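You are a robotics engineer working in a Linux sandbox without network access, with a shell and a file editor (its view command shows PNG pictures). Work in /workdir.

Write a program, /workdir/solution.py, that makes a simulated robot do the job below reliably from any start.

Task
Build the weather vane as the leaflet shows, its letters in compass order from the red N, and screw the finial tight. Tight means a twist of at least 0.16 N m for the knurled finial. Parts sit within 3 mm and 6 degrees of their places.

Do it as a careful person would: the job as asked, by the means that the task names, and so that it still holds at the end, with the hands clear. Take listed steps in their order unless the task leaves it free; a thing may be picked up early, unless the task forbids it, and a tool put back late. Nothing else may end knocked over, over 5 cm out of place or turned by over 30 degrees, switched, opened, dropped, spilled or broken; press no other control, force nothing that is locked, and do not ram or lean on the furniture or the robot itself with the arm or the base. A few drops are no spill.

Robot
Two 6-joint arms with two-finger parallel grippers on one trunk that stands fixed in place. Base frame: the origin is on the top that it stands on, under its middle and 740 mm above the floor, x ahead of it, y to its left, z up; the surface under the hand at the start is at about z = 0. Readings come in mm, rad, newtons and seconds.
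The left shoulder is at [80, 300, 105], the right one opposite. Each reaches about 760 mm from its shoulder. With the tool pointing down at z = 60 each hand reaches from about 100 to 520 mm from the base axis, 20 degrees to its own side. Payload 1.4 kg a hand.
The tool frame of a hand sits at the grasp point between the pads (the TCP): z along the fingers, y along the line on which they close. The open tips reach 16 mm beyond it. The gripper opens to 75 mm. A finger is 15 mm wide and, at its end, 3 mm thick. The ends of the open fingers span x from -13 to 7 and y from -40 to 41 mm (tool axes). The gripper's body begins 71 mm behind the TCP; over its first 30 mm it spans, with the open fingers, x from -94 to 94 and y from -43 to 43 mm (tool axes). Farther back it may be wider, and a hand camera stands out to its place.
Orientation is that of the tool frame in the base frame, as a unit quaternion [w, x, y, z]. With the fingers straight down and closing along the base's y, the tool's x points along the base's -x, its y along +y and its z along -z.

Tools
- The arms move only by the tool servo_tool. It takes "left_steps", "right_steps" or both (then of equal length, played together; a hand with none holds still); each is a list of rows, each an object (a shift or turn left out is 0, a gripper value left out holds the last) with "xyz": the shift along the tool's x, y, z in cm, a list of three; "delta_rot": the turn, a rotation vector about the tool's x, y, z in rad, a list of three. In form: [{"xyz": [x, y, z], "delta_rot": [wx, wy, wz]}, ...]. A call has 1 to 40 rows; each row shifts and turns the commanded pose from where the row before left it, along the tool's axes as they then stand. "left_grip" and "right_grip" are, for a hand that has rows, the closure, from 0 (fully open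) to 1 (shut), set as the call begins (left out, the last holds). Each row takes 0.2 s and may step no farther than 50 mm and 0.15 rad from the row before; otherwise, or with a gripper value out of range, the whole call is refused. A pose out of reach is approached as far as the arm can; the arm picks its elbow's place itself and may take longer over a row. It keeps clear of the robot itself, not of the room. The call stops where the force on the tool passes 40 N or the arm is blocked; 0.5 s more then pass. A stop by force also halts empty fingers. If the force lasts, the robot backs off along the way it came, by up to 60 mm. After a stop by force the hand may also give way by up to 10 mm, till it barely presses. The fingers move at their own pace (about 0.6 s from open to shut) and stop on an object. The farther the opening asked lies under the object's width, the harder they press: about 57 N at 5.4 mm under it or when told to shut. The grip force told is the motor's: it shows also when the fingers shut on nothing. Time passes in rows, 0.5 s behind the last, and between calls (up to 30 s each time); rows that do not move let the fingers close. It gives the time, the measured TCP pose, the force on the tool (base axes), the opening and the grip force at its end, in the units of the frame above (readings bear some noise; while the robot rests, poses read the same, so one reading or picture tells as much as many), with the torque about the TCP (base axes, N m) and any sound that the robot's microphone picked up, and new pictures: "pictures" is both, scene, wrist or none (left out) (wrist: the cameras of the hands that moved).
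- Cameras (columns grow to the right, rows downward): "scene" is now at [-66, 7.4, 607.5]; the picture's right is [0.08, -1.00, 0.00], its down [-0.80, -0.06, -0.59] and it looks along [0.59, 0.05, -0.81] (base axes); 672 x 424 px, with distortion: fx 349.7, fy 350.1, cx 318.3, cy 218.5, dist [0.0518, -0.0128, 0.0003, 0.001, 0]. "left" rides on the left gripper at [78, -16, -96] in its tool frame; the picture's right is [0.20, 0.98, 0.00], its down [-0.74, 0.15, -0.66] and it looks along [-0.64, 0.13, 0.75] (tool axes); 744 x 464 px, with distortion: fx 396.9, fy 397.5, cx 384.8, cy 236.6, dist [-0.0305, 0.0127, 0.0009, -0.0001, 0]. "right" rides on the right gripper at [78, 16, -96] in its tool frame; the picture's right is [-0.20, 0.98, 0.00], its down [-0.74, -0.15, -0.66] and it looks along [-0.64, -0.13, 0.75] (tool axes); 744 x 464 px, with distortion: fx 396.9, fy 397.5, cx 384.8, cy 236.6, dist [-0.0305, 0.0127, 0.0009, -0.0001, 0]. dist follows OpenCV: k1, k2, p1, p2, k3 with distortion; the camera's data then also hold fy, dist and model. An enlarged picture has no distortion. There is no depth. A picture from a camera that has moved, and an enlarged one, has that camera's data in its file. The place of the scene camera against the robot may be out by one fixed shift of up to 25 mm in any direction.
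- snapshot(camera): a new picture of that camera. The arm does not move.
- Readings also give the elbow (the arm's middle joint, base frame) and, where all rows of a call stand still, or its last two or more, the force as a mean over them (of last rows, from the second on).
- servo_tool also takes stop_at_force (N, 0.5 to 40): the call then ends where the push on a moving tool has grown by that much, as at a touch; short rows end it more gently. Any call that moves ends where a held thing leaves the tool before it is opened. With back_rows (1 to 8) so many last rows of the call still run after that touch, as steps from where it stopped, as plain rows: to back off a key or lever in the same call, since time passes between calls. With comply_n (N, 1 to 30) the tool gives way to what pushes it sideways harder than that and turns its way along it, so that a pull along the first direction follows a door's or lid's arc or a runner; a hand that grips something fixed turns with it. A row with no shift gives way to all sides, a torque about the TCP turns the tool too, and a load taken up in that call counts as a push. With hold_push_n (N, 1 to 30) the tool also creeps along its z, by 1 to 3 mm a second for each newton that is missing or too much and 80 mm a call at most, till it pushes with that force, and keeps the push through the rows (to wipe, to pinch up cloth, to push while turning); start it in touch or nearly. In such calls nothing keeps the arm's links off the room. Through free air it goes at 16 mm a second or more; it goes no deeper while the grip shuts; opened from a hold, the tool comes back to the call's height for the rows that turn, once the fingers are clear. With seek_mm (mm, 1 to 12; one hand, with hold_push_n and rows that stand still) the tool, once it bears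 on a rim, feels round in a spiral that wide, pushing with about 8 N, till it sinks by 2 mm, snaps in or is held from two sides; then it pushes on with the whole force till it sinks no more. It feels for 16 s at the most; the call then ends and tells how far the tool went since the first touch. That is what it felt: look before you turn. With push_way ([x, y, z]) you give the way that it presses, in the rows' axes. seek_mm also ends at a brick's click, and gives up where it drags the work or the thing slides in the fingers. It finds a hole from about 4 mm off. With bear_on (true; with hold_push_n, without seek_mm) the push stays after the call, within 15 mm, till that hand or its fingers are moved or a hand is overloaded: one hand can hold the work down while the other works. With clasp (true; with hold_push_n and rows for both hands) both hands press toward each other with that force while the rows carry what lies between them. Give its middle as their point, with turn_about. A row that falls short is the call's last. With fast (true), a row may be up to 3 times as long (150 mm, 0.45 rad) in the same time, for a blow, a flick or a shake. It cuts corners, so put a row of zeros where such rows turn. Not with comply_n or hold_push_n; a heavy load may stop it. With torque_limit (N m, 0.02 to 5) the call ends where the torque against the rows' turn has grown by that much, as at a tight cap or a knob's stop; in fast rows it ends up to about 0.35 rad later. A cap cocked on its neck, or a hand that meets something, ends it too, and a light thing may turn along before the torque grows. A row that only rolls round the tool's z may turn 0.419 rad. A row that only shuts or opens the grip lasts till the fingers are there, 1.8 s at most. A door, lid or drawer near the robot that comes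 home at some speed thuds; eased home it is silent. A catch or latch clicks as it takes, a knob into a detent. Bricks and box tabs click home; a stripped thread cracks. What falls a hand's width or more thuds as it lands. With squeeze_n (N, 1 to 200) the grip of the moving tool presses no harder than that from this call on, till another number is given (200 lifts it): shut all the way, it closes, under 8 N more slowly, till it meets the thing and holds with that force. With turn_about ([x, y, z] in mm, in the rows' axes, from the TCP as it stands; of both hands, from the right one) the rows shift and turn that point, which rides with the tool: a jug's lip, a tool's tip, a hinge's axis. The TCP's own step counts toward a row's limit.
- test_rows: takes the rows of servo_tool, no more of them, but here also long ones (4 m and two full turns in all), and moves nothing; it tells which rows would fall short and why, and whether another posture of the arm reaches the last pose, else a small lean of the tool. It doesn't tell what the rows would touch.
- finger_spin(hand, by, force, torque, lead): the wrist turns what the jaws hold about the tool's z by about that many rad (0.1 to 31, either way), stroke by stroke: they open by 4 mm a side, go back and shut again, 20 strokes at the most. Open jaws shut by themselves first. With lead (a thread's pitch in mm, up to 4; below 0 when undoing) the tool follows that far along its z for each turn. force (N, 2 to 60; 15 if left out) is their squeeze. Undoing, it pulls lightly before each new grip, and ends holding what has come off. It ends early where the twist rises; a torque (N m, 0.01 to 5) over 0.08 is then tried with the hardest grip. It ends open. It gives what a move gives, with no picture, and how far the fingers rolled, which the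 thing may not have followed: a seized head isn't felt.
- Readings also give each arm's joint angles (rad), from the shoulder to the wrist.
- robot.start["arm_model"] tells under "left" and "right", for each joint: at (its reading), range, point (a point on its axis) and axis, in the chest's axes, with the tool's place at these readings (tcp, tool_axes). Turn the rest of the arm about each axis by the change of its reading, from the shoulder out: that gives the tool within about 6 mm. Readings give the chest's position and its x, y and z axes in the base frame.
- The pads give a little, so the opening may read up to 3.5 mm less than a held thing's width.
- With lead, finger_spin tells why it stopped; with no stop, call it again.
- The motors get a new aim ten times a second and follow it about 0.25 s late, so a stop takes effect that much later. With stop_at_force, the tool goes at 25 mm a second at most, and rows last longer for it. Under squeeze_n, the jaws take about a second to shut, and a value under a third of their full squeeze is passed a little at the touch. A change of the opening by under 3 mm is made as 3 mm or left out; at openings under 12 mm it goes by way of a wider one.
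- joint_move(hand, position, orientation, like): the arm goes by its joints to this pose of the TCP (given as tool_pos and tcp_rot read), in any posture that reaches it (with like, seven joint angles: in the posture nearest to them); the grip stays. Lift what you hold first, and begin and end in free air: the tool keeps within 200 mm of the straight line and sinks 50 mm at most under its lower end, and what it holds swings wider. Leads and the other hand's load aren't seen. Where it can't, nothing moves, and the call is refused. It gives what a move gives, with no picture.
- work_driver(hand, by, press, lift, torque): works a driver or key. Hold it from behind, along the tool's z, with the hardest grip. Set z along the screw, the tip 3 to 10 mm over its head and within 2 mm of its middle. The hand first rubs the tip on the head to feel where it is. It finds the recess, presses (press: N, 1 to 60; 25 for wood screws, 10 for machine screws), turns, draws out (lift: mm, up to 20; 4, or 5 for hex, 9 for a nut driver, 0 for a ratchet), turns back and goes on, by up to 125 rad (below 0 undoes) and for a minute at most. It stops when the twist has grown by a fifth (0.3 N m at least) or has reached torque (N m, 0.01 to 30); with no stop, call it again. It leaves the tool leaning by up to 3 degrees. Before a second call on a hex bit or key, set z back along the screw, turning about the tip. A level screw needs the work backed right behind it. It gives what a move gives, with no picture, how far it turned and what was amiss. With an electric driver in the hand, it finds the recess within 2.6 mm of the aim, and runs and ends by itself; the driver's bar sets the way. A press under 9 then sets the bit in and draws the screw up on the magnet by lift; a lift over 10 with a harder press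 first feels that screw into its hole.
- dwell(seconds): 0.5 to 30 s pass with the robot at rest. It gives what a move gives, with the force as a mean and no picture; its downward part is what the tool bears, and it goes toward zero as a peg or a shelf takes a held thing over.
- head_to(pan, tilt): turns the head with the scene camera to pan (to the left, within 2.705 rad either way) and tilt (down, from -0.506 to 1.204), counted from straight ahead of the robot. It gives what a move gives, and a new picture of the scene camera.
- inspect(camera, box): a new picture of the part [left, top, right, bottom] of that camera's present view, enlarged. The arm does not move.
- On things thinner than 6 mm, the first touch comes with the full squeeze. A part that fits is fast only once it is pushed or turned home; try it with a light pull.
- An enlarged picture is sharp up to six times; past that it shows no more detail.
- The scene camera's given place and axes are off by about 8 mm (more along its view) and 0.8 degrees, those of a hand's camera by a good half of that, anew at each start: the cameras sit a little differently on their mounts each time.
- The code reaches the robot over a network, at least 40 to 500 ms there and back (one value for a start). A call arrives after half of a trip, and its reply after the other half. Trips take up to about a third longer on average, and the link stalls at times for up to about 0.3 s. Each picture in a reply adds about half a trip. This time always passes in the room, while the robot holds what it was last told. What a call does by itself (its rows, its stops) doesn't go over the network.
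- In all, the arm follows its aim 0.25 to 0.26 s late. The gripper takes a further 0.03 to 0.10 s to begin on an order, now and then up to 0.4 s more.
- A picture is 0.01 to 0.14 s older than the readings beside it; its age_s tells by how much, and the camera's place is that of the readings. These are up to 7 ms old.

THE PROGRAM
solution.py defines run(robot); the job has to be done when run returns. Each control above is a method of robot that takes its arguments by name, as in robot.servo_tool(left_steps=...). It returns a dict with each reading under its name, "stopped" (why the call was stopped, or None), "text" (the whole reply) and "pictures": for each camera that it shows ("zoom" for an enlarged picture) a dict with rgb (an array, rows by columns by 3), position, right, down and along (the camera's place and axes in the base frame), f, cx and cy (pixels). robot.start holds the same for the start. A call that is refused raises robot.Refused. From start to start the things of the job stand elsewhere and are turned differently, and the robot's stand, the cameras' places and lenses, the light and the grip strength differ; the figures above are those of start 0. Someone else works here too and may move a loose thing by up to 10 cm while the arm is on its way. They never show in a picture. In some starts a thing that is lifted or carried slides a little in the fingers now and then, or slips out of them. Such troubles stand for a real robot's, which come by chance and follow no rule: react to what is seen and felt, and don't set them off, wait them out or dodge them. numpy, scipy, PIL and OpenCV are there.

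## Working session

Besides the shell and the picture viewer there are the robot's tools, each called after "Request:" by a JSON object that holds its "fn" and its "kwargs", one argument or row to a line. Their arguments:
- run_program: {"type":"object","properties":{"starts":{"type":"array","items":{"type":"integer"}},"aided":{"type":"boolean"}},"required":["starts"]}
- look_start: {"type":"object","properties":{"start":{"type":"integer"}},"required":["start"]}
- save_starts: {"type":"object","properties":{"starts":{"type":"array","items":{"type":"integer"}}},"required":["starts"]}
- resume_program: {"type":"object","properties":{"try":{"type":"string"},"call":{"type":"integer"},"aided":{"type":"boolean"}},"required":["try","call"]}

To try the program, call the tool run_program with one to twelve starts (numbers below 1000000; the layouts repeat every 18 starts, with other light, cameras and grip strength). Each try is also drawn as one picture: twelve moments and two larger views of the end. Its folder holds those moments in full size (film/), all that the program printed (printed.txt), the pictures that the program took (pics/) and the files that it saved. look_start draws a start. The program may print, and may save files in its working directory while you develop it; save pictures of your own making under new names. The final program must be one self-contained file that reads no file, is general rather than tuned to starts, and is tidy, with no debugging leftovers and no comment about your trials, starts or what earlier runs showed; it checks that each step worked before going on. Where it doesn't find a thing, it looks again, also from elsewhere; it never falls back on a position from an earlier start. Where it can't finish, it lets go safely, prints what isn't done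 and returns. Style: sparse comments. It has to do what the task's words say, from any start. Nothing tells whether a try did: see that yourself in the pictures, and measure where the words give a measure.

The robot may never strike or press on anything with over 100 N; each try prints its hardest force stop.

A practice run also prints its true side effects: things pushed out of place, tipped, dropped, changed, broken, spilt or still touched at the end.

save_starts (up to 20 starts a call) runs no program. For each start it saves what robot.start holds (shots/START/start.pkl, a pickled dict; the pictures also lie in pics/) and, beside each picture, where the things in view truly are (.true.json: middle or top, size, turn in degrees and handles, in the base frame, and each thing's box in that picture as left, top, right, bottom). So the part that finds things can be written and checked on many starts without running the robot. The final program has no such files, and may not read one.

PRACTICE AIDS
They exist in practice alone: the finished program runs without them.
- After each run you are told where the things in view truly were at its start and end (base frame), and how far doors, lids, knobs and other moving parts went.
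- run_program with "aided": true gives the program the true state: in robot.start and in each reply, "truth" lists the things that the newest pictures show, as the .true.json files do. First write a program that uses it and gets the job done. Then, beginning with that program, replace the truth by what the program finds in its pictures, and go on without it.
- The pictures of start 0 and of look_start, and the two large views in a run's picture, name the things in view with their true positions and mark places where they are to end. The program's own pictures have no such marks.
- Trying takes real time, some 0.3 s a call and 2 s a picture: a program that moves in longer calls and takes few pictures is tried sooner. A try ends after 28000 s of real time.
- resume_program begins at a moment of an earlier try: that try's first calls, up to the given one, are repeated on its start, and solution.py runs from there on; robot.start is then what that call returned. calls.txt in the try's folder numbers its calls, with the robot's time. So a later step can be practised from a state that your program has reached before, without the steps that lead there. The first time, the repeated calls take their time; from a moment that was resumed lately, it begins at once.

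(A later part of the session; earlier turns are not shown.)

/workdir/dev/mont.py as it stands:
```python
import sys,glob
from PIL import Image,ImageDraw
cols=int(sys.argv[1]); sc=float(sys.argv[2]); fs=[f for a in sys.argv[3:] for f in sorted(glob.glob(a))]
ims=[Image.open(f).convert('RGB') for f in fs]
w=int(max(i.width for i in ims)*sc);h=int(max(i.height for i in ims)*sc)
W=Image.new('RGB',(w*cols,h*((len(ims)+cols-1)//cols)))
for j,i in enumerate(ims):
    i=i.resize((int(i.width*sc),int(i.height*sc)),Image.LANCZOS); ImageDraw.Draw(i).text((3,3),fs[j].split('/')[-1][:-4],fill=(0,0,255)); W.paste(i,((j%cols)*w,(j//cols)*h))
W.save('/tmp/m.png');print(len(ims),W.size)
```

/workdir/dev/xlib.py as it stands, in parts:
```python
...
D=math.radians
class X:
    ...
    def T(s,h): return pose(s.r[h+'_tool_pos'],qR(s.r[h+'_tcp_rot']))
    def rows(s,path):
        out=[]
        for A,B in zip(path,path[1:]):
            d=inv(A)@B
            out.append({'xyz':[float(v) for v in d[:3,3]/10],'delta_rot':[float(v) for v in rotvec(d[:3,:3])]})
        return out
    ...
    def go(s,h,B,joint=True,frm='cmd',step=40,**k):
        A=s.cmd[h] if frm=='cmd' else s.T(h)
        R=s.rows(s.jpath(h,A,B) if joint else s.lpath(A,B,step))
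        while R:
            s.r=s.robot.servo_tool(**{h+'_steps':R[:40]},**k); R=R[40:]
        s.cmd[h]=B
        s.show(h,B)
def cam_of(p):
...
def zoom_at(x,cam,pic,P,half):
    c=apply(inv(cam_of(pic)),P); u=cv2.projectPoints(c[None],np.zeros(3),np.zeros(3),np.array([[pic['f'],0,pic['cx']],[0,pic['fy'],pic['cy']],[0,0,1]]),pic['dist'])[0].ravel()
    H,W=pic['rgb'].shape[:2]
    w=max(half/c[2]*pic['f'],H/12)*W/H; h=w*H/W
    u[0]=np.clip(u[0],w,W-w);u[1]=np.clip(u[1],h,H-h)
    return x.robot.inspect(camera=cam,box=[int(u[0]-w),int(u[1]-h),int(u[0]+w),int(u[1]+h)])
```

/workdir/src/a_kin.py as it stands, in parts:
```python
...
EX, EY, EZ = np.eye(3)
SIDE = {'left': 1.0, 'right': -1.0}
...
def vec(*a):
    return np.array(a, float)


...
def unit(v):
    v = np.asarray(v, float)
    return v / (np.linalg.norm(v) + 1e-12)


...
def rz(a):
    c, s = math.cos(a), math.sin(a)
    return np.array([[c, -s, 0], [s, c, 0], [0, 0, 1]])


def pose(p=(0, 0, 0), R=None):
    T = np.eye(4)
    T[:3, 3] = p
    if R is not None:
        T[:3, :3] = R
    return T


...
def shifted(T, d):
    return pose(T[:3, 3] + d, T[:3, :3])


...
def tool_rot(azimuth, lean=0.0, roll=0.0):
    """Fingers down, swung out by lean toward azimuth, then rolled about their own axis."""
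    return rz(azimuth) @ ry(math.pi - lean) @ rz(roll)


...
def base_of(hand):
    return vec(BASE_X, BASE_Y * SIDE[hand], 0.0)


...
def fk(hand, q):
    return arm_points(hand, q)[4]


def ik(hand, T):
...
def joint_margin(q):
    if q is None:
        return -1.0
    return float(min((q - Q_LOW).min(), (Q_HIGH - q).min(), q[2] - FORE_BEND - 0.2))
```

View /tmp/m.png

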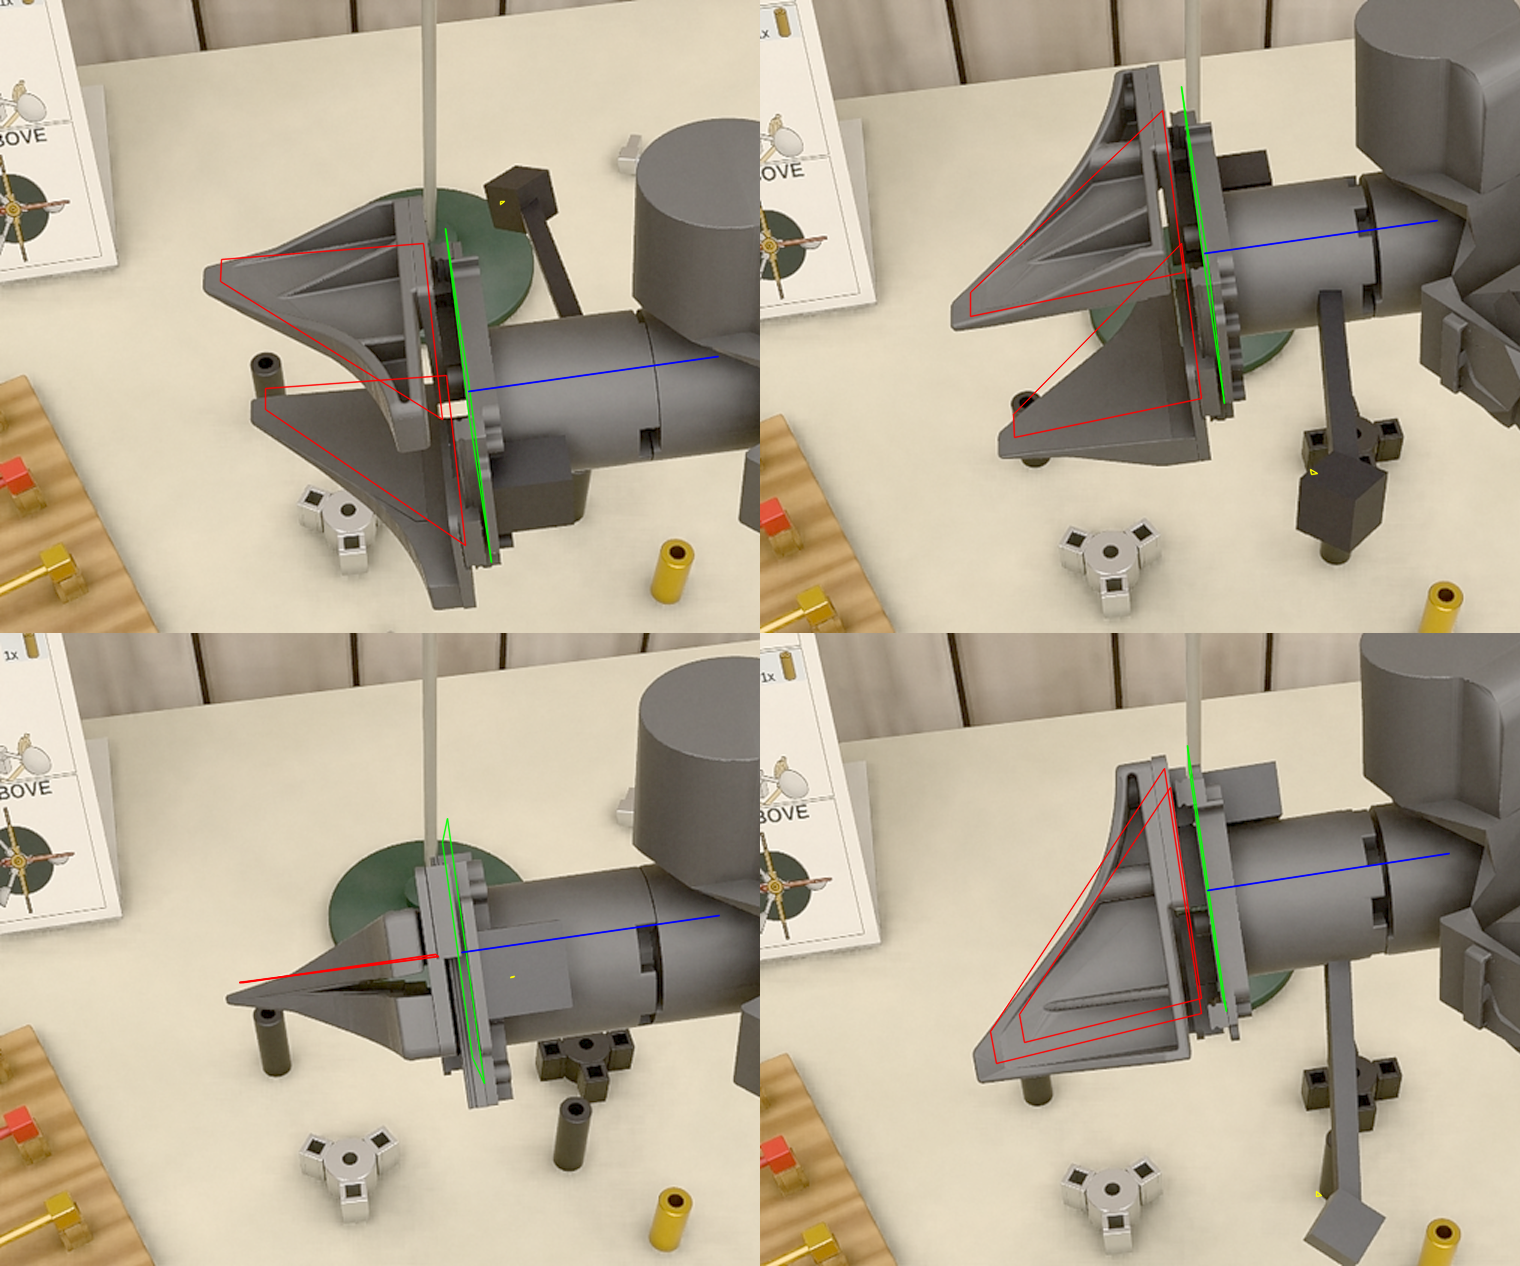

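```bash
cd /workdir; cat >> dev/xlib.py <<'EOF'
CAMT={h:pose([78,-16*SIDE[h],-96],np.array([unit([0.2*SIDE[h],0.98,0]),unit([-0.74,0.15*SIDE[h],-0.66]),unit([-0.64,0.13*SIDE[h],0.75])]).T) for h in SIDE}
def look_pose(h,P,daz,lean,zt):
    P=np.array(P,float); b=P-base_of(h); az=math.atan2(b[1],b[0])+daz
    R=tool_rot(az,lean); C=CAMT[h]; d=R@C[:3,:3]@unit([0,-0.3,1]); c=R@C[:3,3]
    t=(P[2]-zt-c[2])/d[2]
    return pose(P-d*t-c,R)
EOF
cat > dev/e3.py <<'EOF'
def run(robot):
    x=X(robot)
    home={h:fk(h,vec(1.2*SIDE[h],-0.3,1.6,1.3,0,0)) for h in SIDE}
    x.go('right',home['right'])
    jobs={'left':[('N',[358,162,44],42),('S',[418,183,44],42),('W',[297,141,44],42),('E',[237,120,44],42),('sleeve',[415,-17,25],32),('hub3',[327,-46,11],32),('cup',[207,-56,9],42),('foot',[516,-132,15],75),('top',[516,-132,240],20)],
      'right':[('brass',[253,-213,20],28),('hub4',[379,-200,11],34),('fish',[453,-452,16],80),('cup',[263,-431,9],42),('finial',[172,-302,14],25),('top',[516,-132,240],20),('foot',[516,-132,15],75)]}
    data=[]
    for h in SIDE:
        for name,P,half in jobs[h]:
            opts=[(-50,0,120),(50,0,120),(0,25,125),(-40,20,125),(40,20,125)]
            if name=='top': opts=[(0,50,0),(0,70,1)]
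            if name=='foot': opts=[(0,35,125)]
            n=0
            for daz,lean,zt in opts:
                if name=='top':
                    b=np.array(P)-base_of(h); az=math.atan2(b[1],b[0]); T=pose(np.array(P)-rz(az)@vec(70,0,-45+zt*30),tool_rot(az,D(lean)))
                else: T=look_pose(h,P,D(daz),D(lean),zt)
                if joint_margin(ik(h,T))<0.05 or n>=3: continue
                n+=1
                x.go(h,T,pictures='wrist'); pic=x.r['pictures'][h]
                z=zoom_at(x,h,pic,np.array(P,float),half*1.15)
                data.append((name,h,P,x.r,z['pictures']['zoom']))
                cv2.imwrite(f'v_{name}_{h}_{n}.png',z['pictures']['zoom']['rgb'][:,:,::-1])
        x.go(h,home[h])
    pickle.dump(data,open('views.pkl','wb'))
EOF
sed -i 's/        s.show(h,B)/        if VERB or s.r["stopped"]: s.show(h,B)/; 1a VERB=0' dev/xlib.py
cat src/a_kin.py dev/xlib.py dev/e3.py > solution.py
```

```text
(no output)
```

Request:
{"fn": "run_program", "kwargs": {
  "starts": [4]
}}

```text
start 4: the program ran to its end; ended at 131 s after 83 calls; force stops 0; side effects: none; picture: runs/006_start4/film.png
truly, at the start (base frame, mm): weather vane foot middle [516.0, -132.0, 126.0], turned 170.0 degrees; long sleeve middle [315.0, -174.0, 25.0], turned -97.0 degrees; four-way hub middle [379.0, -200.0, 11.0], turned 179.0 degrees; north letter middle [358.0, 162.0, 44.0], turned 109.0 degrees; east letter middle [237.0, 120.0, 44.0], turned 109.0 degrees; south letter middle [418.0, 183.0, 44.0], turned 109.0 degrees; west letter middle [297.0, 141.0, 44.0], turned 109.0 degrees; long sleeve middle [415.0, -17.0, 25.0], turned 124.0 degrees; three-way hub middle [327.0, -46.0, 11.0], turned 56.0 degrees; wind cup middle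 [263.0, -431.0, 9.0], turned 73.0 degrees; wind cup middle [207.0, -56.0, 9.0], turned -157.0 degrees; wind cup middle [572.0, -320.0, 9.0], turned -119.0 degrees; brass sleeve middle [253.0, -213.0, 20.0], turned 79.0 degrees; copper fish pointer middle [453.0, -452.0, 16.0], turned 0.0 degrees; knurled finial middle [172.0, -302.0, 14.0], turned 7.0 degrees; wind cup rack middle [413.0, -373.0, 22.0], turned -89.0 degrees
truly, at the end (base frame, mm): weather vane foot middle [516.0, -132.0, 126.0], turned 170.0 degrees; long sleeve middle [315.0, -174.0, 25.0], turned -97.0 degrees; four-way hub middle [379.0, -200.0, 11.0], turned 179.0 degrees; north letter middle [358.0, 162.0, 44.0], turned 109.0 degrees; east letter middle [237.0, 120.0, 44.0], turned 109.0 degrees; south letter middle [418.0, 183.0, 44.0], turned 109.0 degrees; west letter middle [297.0, 141.0, 44.0], turned 109.0 degrees; long sleeve middle [415.0, -17.0, 25.0], turned 124.0 degrees; three-way hub middle [327.0, -46.0, 11.0], turned 56.0 degrees; wind cup middle [263.0, -431.0, 9.0], turned 73.0 degrees; wind cup middle [207.0, -56.0, 9.0], turned -157.0 degrees; wind cup middle [572.0, -320.0, 9.0], turned -119.0 degrees; brass sleeve middle [253.0, -213.0, 20.0], turned 79.0 degrees; copper fish pointer middle [453.0, -452.0, 16.0], turned 0.0 degrees; knurled finial middle [172.0, -302.0, 14.0], turned 7.0 degrees; wind cup rack middle [413.0, -373.0, 22.0], turned -89.0 degrees
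```

```bash
cd /workdir; ls runs/006_start4 | tr '\n' ' '; python3 dev/mont.py 3 0.8 'runs/006_start4/v_cup*' 'runs/006_start4/v_fin*' 'runs/006_start4/v_top*'
```

```text
calls.txt film film.png pics printed.txt solution.py v_E_left_1.png v_E_left_2.png v_E_left_3.png v_N_left_1.png v_N_left_2.png v_N_left_3.png v_S_left_1.png v_S_left_2.png v_S_left_3.png v_W_left_1.png v_W_left_2.png v_W_left_3.png v_brass_right_1.png v_brass_right_2.png v_brass_right_3.png v_cup_left_1.png v_cup_left_2.png v_cup_left_3.png v_cup_right_1.png v_cup_right_2.png v_cup_right_3.png v_finial_right_1.png v_finial_right_2.png v_fish_right_1.png v_fish_right_2.png v_fish_right_3.png v_foot_left_1.png v_foot_right_1.png v_hub3_left_1.png v_hub3_left_2.png v_hub3_left_3.png v_hub4_right_1.png v_hub4_right_2.png v_hub4_right_3.png v_sleeve_left_1.png v_sleeve_left_2.png v_sleeve_left_3.png v_top_left_1.png v_top_right_1.png v_top_right_2.png views.pkl 11 (1785, 1476)
```

View /tmp/m.png

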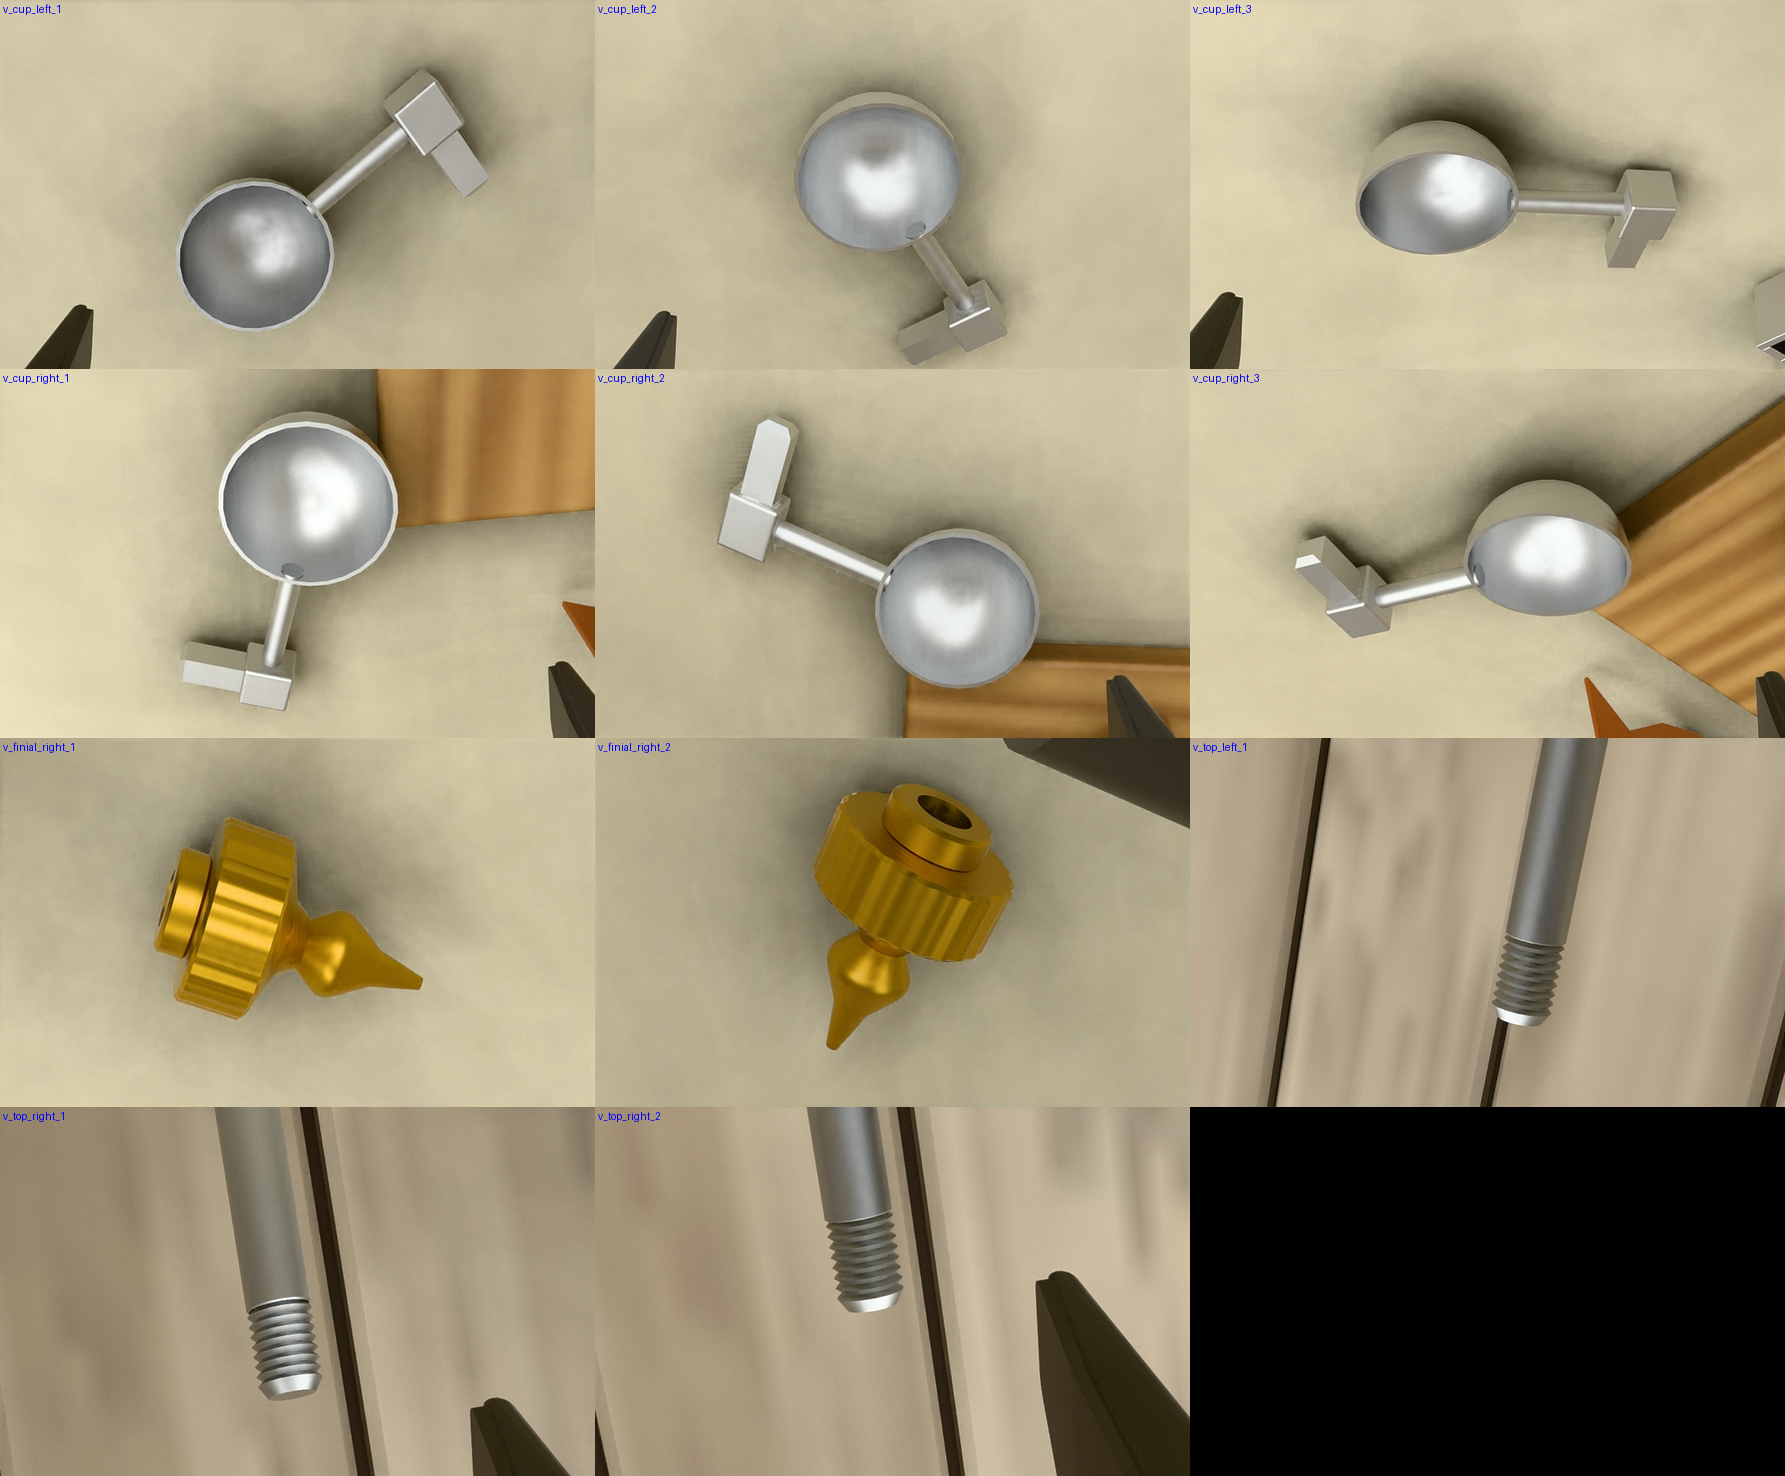

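```bash
cd /workdir; R=runs/006_start4; python3 dev/mont.py 3 0.75 "$R/v_hub4*[12].png" "$R/v_hub3*1.png" "$R/v_fish*" "$R/v_sleeve*1.png" "$R/v_foot*" "$R/v_E*3.png" "$R/v_W*1.png" "$R/v_S*2.png"
```

```text
12 (1674, 1384)
```

View /tmp/m.png

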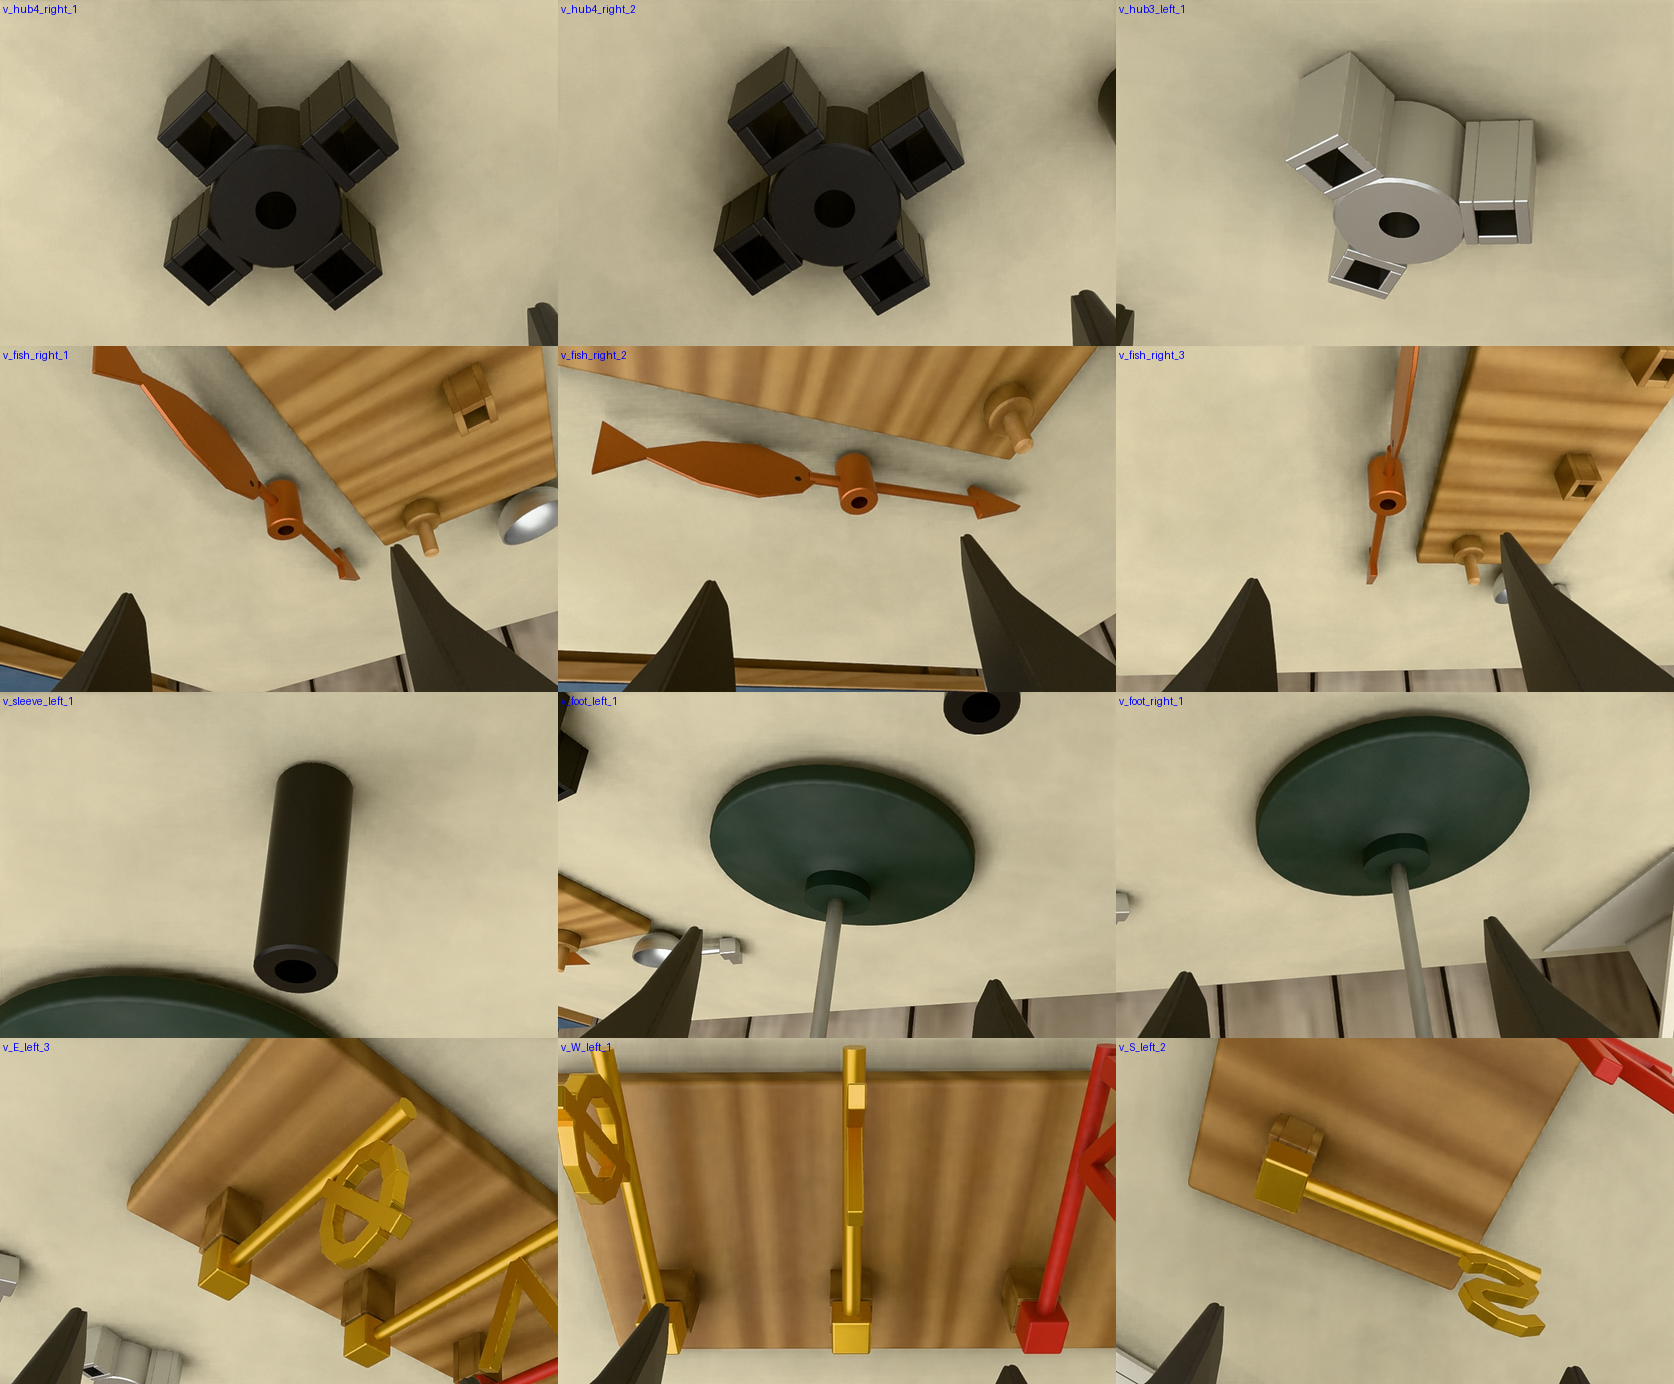

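```bash
cd /workdir; cat >> dev/xlib.py <<'EOF'
def qread(r,h):
    a=r[h+'_joint angles']; s=SIDE[h]
    return vec(-s*a[0],a[1],a[3],a[4],-s*(a[5]-math.pi/2),-s*a[6])
EOF
cat > dev/e4.py <<'EOF'
def run(robot):
    x=X(robot); rng=np.random.default_rng(0)
    log=[]
    def both(Q,n=1):
        a={h+'_steps':x.rows([x.cmd[h]]+[fk(h,q*vec(SIDE[h],1,1,1,SIDE[h],SIDE[h])) for q in Q]) for h in SIDE}
        x.r=robot.servo_tool(**a)
        for h in SIDE:
            q=Q[-1]*vec(SIDE[h],1,1,1,SIDE[h],SIDE[h]); x.cmd[h]=fk(h,q)
            log.append((h,tag,q,qread(x.r,h),x.T(h),x.r[h+'_ft_force'],x.r[h+'_wrist_torque']))
    for k,q0 in enumerate([vec(0.9,-0.2,1.7,0.7,0.2,0.1),vec(1.0,0.7,1.2,0.2,-0.4,-0.5),vec(1.0,0.2,2.2,0.1,0.3,1.2)]):
        for h in SIDE: x.go(h,fk(h,q0*vec(SIDE[h],1,1,1,SIDE[h],SIDE[h])))
        tag=(k,'loop')
        for o in [0.02,0.035,0.04,0.045,0.045,0.03,0.015,0,-0.01,-0.02,-0.022,-0.024,-0.026,-0.04,-0.02,0.0,0.02]:
            both([q0+o*vec(0.5,0.6,1,1,1,1)*vec(1,1,-1,1,1,1)])
        tag=(k,'slow')
        both([q0+o*vec(0.5,0.6,1,1,1,1)*vec(1,1,-1,1,1,1) for o in np.linspace(0.02,-0.04,12)])
        both([q0+o*vec(0.5,0.6,1,1,1,1)*vec(1,1,-1,1,1,1) for o in np.linspace(-0.04,0.04,12)])
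    pickle.dump(log,open('log.pkl','wb'))
EOF
cat src/a_kin.py dev/xlib.py dev/e4.py > solution.py
```

```text
(no output)
```

Request:
{"fn": "run_program", "kwargs": {
  "starts": [4,6]
}}

```text
start 4: the program ran to its end; ended at 84 s after 63 calls; force stops 0; side effects: none; picture: runs/007_start4/film.png
truly, at the start (base frame, mm): weather vane foot middle [516.0, -132.0, 126.0], turned 170.0 degrees; long sleeve middle [315.0, -174.0, 25.0], turned -97.0 degrees; four-way hub middle [379.0, -200.0, 11.0], turned 179.0 degrees; north letter middle [358.0, 162.0, 44.0], turned 109.0 degrees; east letter middle [237.0, 120.0, 44.0], turned 109.0 degrees; south letter middle [418.0, 183.0, 44.0], turned 109.0 degrees; west letter middle [297.0, 141.0, 44.0], turned 109.0 degrees; long sleeve middle [415.0, -17.0, 25.0], turned 124.0 degrees; three-way hub middle [327.0, -46.0, 11.0], turned 56.0 degrees; wind cup middle [263.0, -431.0, 9.0], turned 73.0 degrees; wind cup middle [207.0, -56.0, 9.0], turned -157.0 degrees; wind cup middle [572.0, -320.0, 9.0], turned -119.0 degrees; brass sleeve middle [253.0, -213.0, 20.0], turned 79.0 degrees; copper fish pointer middle [453.0, -452.0, 16.0], turned 0.0 degrees; knurled finial middle [172.0, -302.0, 14.0], turned 7.0 degrees; wind cup rack middle [413.0, -373.0, 22.0], turned -89.0 degrees
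truly, at the end (base frame, mm): weather vane foot middle [516.0, -132.0, 126.0], turned 170.0 degrees; long sleeve middle [315.0, -174.0, 25.0], turned -97.0 degrees; four-way hub middle [379.0, -200.0, 11.0], turned 179.0 degrees; north letter middle [358.0, 162.0, 44.0], turned 109.0 degrees; east letter middle [237.0, 120.0, 44.0], turned 109.0 degrees; south letter middle [418.0, 183.0, 44.0], turned 109.0 degrees; west letter middle [297.0, 141.0, 44.0], turned 109.0 degrees; long sleeve middle [415.0, -17.0, 25.0], turned 124.0 degrees; three-way hub middle [327.0, -46.0, 11.0], turned 56.0 degrees; wind cup middle [263.0, -431.0, 9.0], turned 73.0 degrees; wind cup middle [207.0, -56.0, 9.0], turned -157.0 degrees; wind cup middle [572.0, -320.0, 9.0], turned -119.0 degrees; brass sleeve middle [253.0, -213.0, 20.0], turned 79.0 degrees; copper fish pointer middle [453.0, -452.0, 16.0], turned 0.0 degrees; knurled finial middle [172.0, -302.0, 14.0], turned 7.0 degrees; wind cup rack middle [413.0, -373.0, 22.0], turned -89.0 degrees

start 6: the program ran to its end; ended at 77 s after 63 calls; force stops 0; side effects: none; picture: runs/007_start6/film.png
truly, at the start (base frame, mm): weather vane foot middle [235.0, -16.0, 126.0], turned 109.0 degrees; long sleeve middle [545.0, -100.0, 25.0], turned -105.0 degrees; four-way hub middle [370.0, 26.0, 11.0], turned 82.0 degrees; north letter middle [326.0, 203.0, 44.0], turned 91.0 degrees; east letter middle [198.0, 202.0, 44.0], turned 91.0 degrees; south letter middle [390.0, 204.0, 44.0], turned 91.0 degrees; west letter middle [262.0, 202.0, 44.0], turned 91.0 degrees; long sleeve middle [451.0, -122.0, 25.0], turned 122.0 degrees; three-way hub middle [388.0, -74.0, 11.0], turned -96.0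 degrees; wind cup middle [350.0, -207.0, 9.0], turned 123.0 degrees; wind cup middle [176.0, -300.0, 9.0], turned -65.0 degrees; wind cup middle [459.0, -423.0, 21.0], turned -134.0 degrees; brass sleeve middle [414.0, -170.0, 20.0], turned 43.0 degrees; copper fish pointer middle [569.0, -373.0, 16.0], turned -91.0 degrees; knurled finial middle [271.0, -296.0, 14.0], turned 115.0 degrees; wind cup rack middle [426.0, -409.0, 22.0], turned -96.0 degrees
truly, at the end (base frame, mm): weather vane foot middle [235.0, -16.0, 126.0], turned 109.0 degrees; long sleeve middle [545.0, -100.0, 25.0], turned -105.0 degrees; four-way hub middle [370.0, 26.0, 11.0], turned 82.0 degrees; north letter middle [326.0, 203.0, 44.0], turned 91.0 degrees; east letter middle [198.0, 202.0, 44.0], turned 91.0 degrees; south letter middle [390.0, 204.0, 44.0], turned 91.0 degrees; west letter middle [262.0, 202.0, 44.0], turned 91.0 degrees; long sleeve middle [451.0, -122.0, 25.0], turned 122.0 degrees; three-way hub middle [388.0, -74.0, 11.0], turned -96.0 degrees; wind cup middle [350.0, -207.0, 9.0], turned 123.0 degrees; wind cup middle [176.0, -300.0, 9.0], turned -65.0 degrees; wind cup middle [459.0, -423.0, 21.0], turned -134.0 degrees; brass sleeve middle [414.0, -170.0, 20.0], turned 43.0 degrees; copper fish pointer middle [569.0, -373.0, 16.0], turned -91.0 degrees; knurled finial middle [271.0, -296.0, 14.0], turned 115.0 degrees; wind cup rack middle [426.0, -409.0, 22.0], turned -96.0 degrees
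```

```bash
cd /workdir; ls runs; cat > dev/an4.py <<'EOF'
import sys,pickle,glob; sys.path.insert(0,'src')
from a_kin import *
np.set_printoptions(linewidth=200,suppress=True,precision=1)
for i,f in enumerate(sorted(glob.glob('runs/00[78]*/log.pkl'))):
    log=pickle.load(open(f,'rb'))
    for h in SIDE:
        for k in range(3):
            L=[l for l in log if l[0]==h and l[1][0]==k]
            if i==0 and h=='left' and k<2:
                for l in L: print(l[1][1],(l[2]-L[0][2])*1000,(ik(h,l[4])-l[2])*1000,(l[3]-l[2])*1000,l[5])
            E=np.array([(ik(h,l[4])+l[3])/2-l[2] for l in L])*1000
            print(f[5:15],h,k,'half',(E.max(0)-E.min(0))/2,'mid',(E.max(0)+E.min(0))/2)
EOF
python3 dev/an4.py
```

```text
002_start0
003_start0
004_start0
005_start4
006_start4
007_start4
007_start6
loop [0. 0. 0. 0. 0. 0.] [-4.3 -0.1  3.1  3.  -8.3 -8.9] [ -4.    0.    4.    3.   -7.2 -10. ] [0.9, -0.8, -0.8]
loop [  7.5   9.  -15.   15.   15.   15. ] [ -5.5  -9.8  18.5 -11.4 -12.1 -14. ] [ -4.5  -9.   19.  -12.  -11.2 -15. ] [-1.3, -3.7, -3.6]
loop [ 10.  12. -20.  20.  20.  20.] [ -5.4  -6.6  15.5 -13.2 -10.3  -7.5] [ -5.   -7.   17.  -14.  -11.2  -7. ] [-1.3, -4.5, -4.2]
loop [ 12.5  15.  -25.   25.   25.   25. ] [ -7.6 -10.1  20.7 -18.  -14.1 -10.7] [ -7.5 -10.   21.  -17.  -14.2 -11. ] [-1.4, -5.2, -5.1]
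loop [ 12.5  15.  -25.   25.   25.   25. ] [ -8.9 -10.7  21.1 -18.6 -17.7 -12.5] [ -7.5 -10.   21.  -17.  -14.2 -11. ] [-0.6, -3.5, -4.7]
loop [  5.   6. -10.  10.  10.  10.] [-2.4 -1.2  5.9 -3.4 -1.   2.9] [-2.  -1.   6.  -2.  -1.2  3. ] [-1.0, -1.3, -1.2]
loop [-2.5 -3.   5.  -5.  -5.  -5. ] [ 2.7  8.3 -9.9 12.1 10.   8.3] [ 1.5  8.  -9.  11.   9.8  9. ] [1.6, 1.3, 1.4]
loop [-10. -12.  20. -20. -20. -20.] [  6.   17.2 -20.   24.2  13.   12. ] [  6.   17.  -19.   23.   12.8  13. ] [0.2, 3.7, 3.6]
loop [-15. -18.  30. -30. -30. -30.] [  6.7  16.5 -11.5  20.   14.   11.9] [ 6.  14.  -8.  19.  12.8 11. ] [0.9, 3.0, 3.9]
loop [-20. -24.  40. -40. -40. -40.] [  1.9  18.6 -18.3  21.6   9.2  12.7] [  2.   18.  -18.   20.    8.8  13. ] [2.7, 3.4, 4.3]
loop [-21.  -25.2  42.  -42.  -42.  -42. ] [  0.7  17.2 -16.5  21.    1.8  12.1] [  1.   16.2 -15.   20.    1.8  11. ] [1.3, 3.8, 3.3]
loop [-22.  -26.4  44.  -44.  -44.  -44. ] [  2.5  19.3 -16.7  21.7   4.8   7.4] [  2.   17.4 -15.   20.    5.8   8. ] [1.5, 5.2, 3.5]
loop [-23.  -27.6  46.  -46.  -46.  -46. ] [  3.5  19.1 -16.5  21.2   7.6   8.8] [  3.   18.6 -16.   21.    7.8   8. ] [1.5, 4.5, 2.8]
loop [-30. -36.  60. -60. -60. -60.] [  4.6  21.  -21.4  25.3  11.   10.8] [  5.   20.  -21.   26.   10.8  12. ] [1.1, 2.5, 3.5]
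loop [-20. -24.  40. -40. -40. -40.] [-0.8  9.5 -2.9  5.6 -8.9 -9.8] [  0.    8.   -1.    4.   -7.2 -10. ] [1.4, 0.2, 0.4]
loop [-10. -12.  20. -20. -20. -20.] [ -5.9  -3.4  18.7 -16.2 -12.7 -14.9] [ -6.   -4.   17.  -14.  -11.2 -13. ] [-0.5, -2.1, -2.1]
loop [0. 0. 0. 0. 0. 0.] [ -4.6 -11.6  19.8 -19.6 -12.5 -12.4] [ -6.  -13.   22.  -22.  -12.2 -12. ] [-1.1, -4.0, -5.0]
slow [-30. -36.  60. -60. -60. -60.] [  1.9  16.6 -17.   22.4   8.8  11. ] [  3.   16.  -14.   19.    9.8  12. ] [1.8, 2.7, 3.2]
slow [ 10.  12. -20.  20.  20.  20.] [ -7.  -11.1  21.  -20.4  -8.4  -9.6] [ -7.  -11.   19.  -19.   -9.2  -9. ] [-1.2, -3.0, -4.2]
007_start4 left 0 half [ 7.3 16.4 21.1 23.2 14.7 13.7] mid [-0.9  4.1 -0.1  2.4 -1.3 -0.8]
loop [0. 0. 0. 0. 0. 0.] [ -6.6 -15.1   9.9   2.9  -9.4  -8.1] [ -6.  -16.   10.    2.   -7.2  -9. ] [-3.3, -6.6, -0.8]
loop [  7.5   9.  -15.   15.   15.   15. ] [ -7.5 -18.6  10.6 -11.6 -13.6 -12.6] [ -6.5 -18.    8.  -10.  -14.2 -11. ] [-5.2, -8.8, -2.4]
loop [ 10.  12. -20.  20.  20.  20.] [ -7.6 -16.7  10.7 -12.3 -13.  -12.7] [ -8.  -17.   11.  -13.  -15.2 -13. ] [-5.1, -8.1, -1.4]
loop [ 12.5  15.  -25.   25.   25.   25. ] [ -7.1 -18.6  10.3 -11.4  -8.5  -7.3] [ -6.5 -18.   11.  -11.  -10.2  -8. ] [-4.5, -8.2, -2.6]
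loop [ 12.5  15.  -25.   25.   25.   25. ] [ -6.4 -16.5   4.9  -5.3  -6.1  -6.9] [ -6.5 -18.    9.   -9.   -6.2  -6. ] [-4.6, -8.1, -2.6]
loop [  5.   6. -10.  10.  10.  10.] [-1.3 -9.4 -6.1  5.9  6.6  5.7] [-1.  -9.  -4.   4.   6.8  7. ] [0.1, -0.1, 0.5]
loop [-2.5 -3.   5.  -5.  -5.  -5. ] [  3.2  -0.4 -16.9  18.7  17.9  12.8] [  3.5   0.  -16.   19.   16.8  12. ] [2.2, 3.4, 2.2]
loop [-10. -12.  20. -20. -20. -20.] [  1.5   9.3 -20.9  23.7  10.6  14.5] [  2.    9.  -18.   22.    8.8  13. ] [2.2, 4.1, 2.2]
loop [-15. -18.  30. -30. -30. -30.] [  3.4  13.1 -16.5  21.   10.5  12.4] [  3.   13.  -18.   21.   10.8  11. ] [2.8, 4.6, 1.6]
loop [-20. -24.  40. -40. -40. -40.] [ 1.4 19.5 -9.2 18.6  8.4  8. ] [ 1.  19.  -9.  15.   7.8  9. ] [3.5, 6.3, 0.7]
loop [-21.  -25.2  42.  -42.  -42.  -42. ] [  1.8  21.  -13.   18.8   7.1   8.6] [ 2.  20.2 -9.  16.   6.8  9. ] [3.0, 5.2, 1.4]
loop [-22.  -26.4  44.  -44.  -44.  -44. ] [  2.5  22.1 -14.8  20.8   8.8  10.5] [  3.   21.4 -11.   18.    8.8  11. ] [3.6, 5.4, 0.3]
loop [-23.  -27.6  46.  -46.  -46.  -46. ] [  3.3  22.7 -14.7  20.1   9.8   9.8] [  3.   22.6 -13.   20.   10.8   9. ] [2.6, 5.3, 0.7]
loop [-30. -36.  60. -60. -60. -60.] [  2.1  31.  -20.3  25.9  12.8  11.9] [  3.   31.  -20.   27.   15.8  11. ] [4.4, 7.9, 1.4]
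loop [-20. -24.  40. -40. -40. -40.] [-4.8 18.4  0.7  5.3 -5.9 -9. ] [-4.  19.   0.   7.  -6.2 -9. ] [1.4, 2.5, 0.0]
loop [-10. -12.  20. -20. -20. -20.] [ -8.9   6.8  19.9 -13.2 -14.6 -13.2] [ -9.    7.   20.  -13.  -15.2 -13. ] [-1.8, -2.7, -1.5]
loop [0. 0. 0. 0. 0. 0.] [ -3.8  -5.7  16.9 -19.7  -8.3 -11.1] [ -3.   -5.   16.  -18.   -7.2 -12. ] [-3.1, -5.5, -2.2]
slow [-30. -36.  60. -60. -60. -60.] [  1.8  30.5 -21.4  24.1   9.   13. ] [  3.   29.  -20.   23.   10.8  13. ] [4.6, 7.7, 1.3]
slow [ 10.  12. -20.  20.  20.  20.] [ -5.6 -16.2   4.2  -9.4 -10.2 -10.1] [ -6.  -17.    4.  -10.  -10.2  -9. ] [-5.1, -8.6, -2.6]
007_start4 left 1 half [ 6.1 24.7 20.3 22.6 16.1 13.4] mid [-2.8  6.3 -0.4  3.8  1.2  0.3]
007_start4 left 2 half [ 8.4 19.1 20.9 22.7 15.6 14.2] mid [ 0.8  4.1 -5.  11.7 -0.1  0.6]
007_start4 right 0 half [11.6 17.1 23.3 23.5 19.5 16.3] mid [3.1 3.8 1.5 0.  3.7 1.3]
007_start4 right 1 half [ 8.8 25.6 27.7 27.4 17.5 14.7] mid [-0.1 -3.3  7.3 -0.4 -0.2 -0.1]
007_start4 right 2 half [ 9.8 16.7 22.8 26.2 20.1 15.8] mid [ -5.5 -13.1 -20.4 -55.8   9.8 -11.5]
007_start6 left 0 half [ 7.9 19.7 25.6 25.3 16.4 15. ] mid [-1.6  3.5  4.3 -0.8 -4.   0.3]
007_start6 left 1 half [ 8.2 25.1 21.6 25.1 17.2 14.3] mid [-0.3  2.5 -4.8  4.6  0.5 -0.9]
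007_start6 left 2 half [ 9.4 13.8 20.  25.1 19.8 17.8] mid [  5.7 -23.9 -27.7 -94.9 -13.3  16.3]
007_start6 right 0 half [13.3 20.5 26.1 26.2 17.3 17.7] mid [-0.2  0.2  3.6 -0.5 -0.4 -0.1]
007_start6 right 1 half [10.4 29.  29.1 22.4 17.9 14.4] mid [ 0.4 -6.6  7.9  0.3 -2.7  0. ]
007_start6 right 2 half [10.9 15.  22.  30.1 20.9 15.6] mid [ -6.  -16.2 -16.7 -77.4   8.4 -10.9]
```

```bash
cd /workdir; cat > dev/e5.py <<'EOF'
def run(robot):
    x=X(robot); rng=np.random.default_rng(0)
    log=[]; M={h:vec(SIDE[h],1,1,1,SIDE[h],SIDE[h]) for h in SIDE}
    def both(Q):
        a={h+'_steps':x.rows([x.cmd[h]]+[fk(h,q*M[h]) for q in Q]) for h in SIDE}
        x.r=robot.servo_tool(**a)
        for h in SIDE:
            q=Q[-1]*M[h]; x.cmd[h]=fk(h,q)
            log.append((h,tag,q,qread(x.r,h),x.T(h),x.r[h+'_ft_force'],x.r[h+'_wrist_torque']))
    thr=vec(9,20,-22,23,15,13)/1000
    for k,(r,z,lean) in enumerate([(400,270,50),(420,110,45)]):
        T=pose(base_of('left')+rz(1.0)@vec(r,0,z),tool_rot(1.2,D(lean))); q0=ik('left',T)
        for h in SIDE: x.go(h,fk(h,q0*M[h]))
        for name in ['a1.3','a1.7','a2.2','a3.0','b1.2','b1.5','c','d']:
            tag=(k,name)
            for i in range(9):
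                q=q0+rng.uniform(-4,4,6)/1000
                if name[0]=='a':
                    s=float(name[1:]); Q=[q+thr*s*a*(-1)**n for n,a in enumerate(np.linspace(1,0.45,14))]+[q]
                elif name[0]=='b':
                    s=float(name[1:]); Q=[q+thr*s*a*(-1)**(n//2) for n,a in enumerate(np.linspace(1,0.5,20))]+[q]
                elif name=='c':
                    u=thr*2.2; Q=[q+u*a for a in [0.5,1,1,1,0.7,0.4,0.2,0]]
                else:
                    T1=fk('left',q); Q=[ik('left',shifted(T1,EZ*a)) for a in [15,30,30,30,25,20,15,10,5,0]]
                both(Q)
    pickle.dump(log,open('log.pkl','wb'))
EOF
cat src/a_kin.py dev/xlib.py dev/e5.py > solution.py; cat > dev/an5.py <<'EOF'
import sys,pickle,glob; sys.path.insert(0,'src')
from a_kin import *
np.set_printoptions(linewidth=200,suppress=True,precision=1)
log=pickle.load(open(sys.argv[1],'rb'))
for tag in dict.fromkeys(l[1] for l in log):
    for h in SIDE:
        L=[l for l in log if l[0]==h and l[1]==tag][1:]
        E=np.array([l[3]-l[2] for l in L])*1000; P=np.array([l[4][:3,3]-fk(h,l[2])[:3,3] for l in L])@rz(SIDE[h]*1.0)
        print(tag,h[0],'mean',E.mean(0),'sd',E.std(0),'tcp',P.mean(0),np.round(P.std(0),2).tolist())
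EOF
```

```text
(no output)
```

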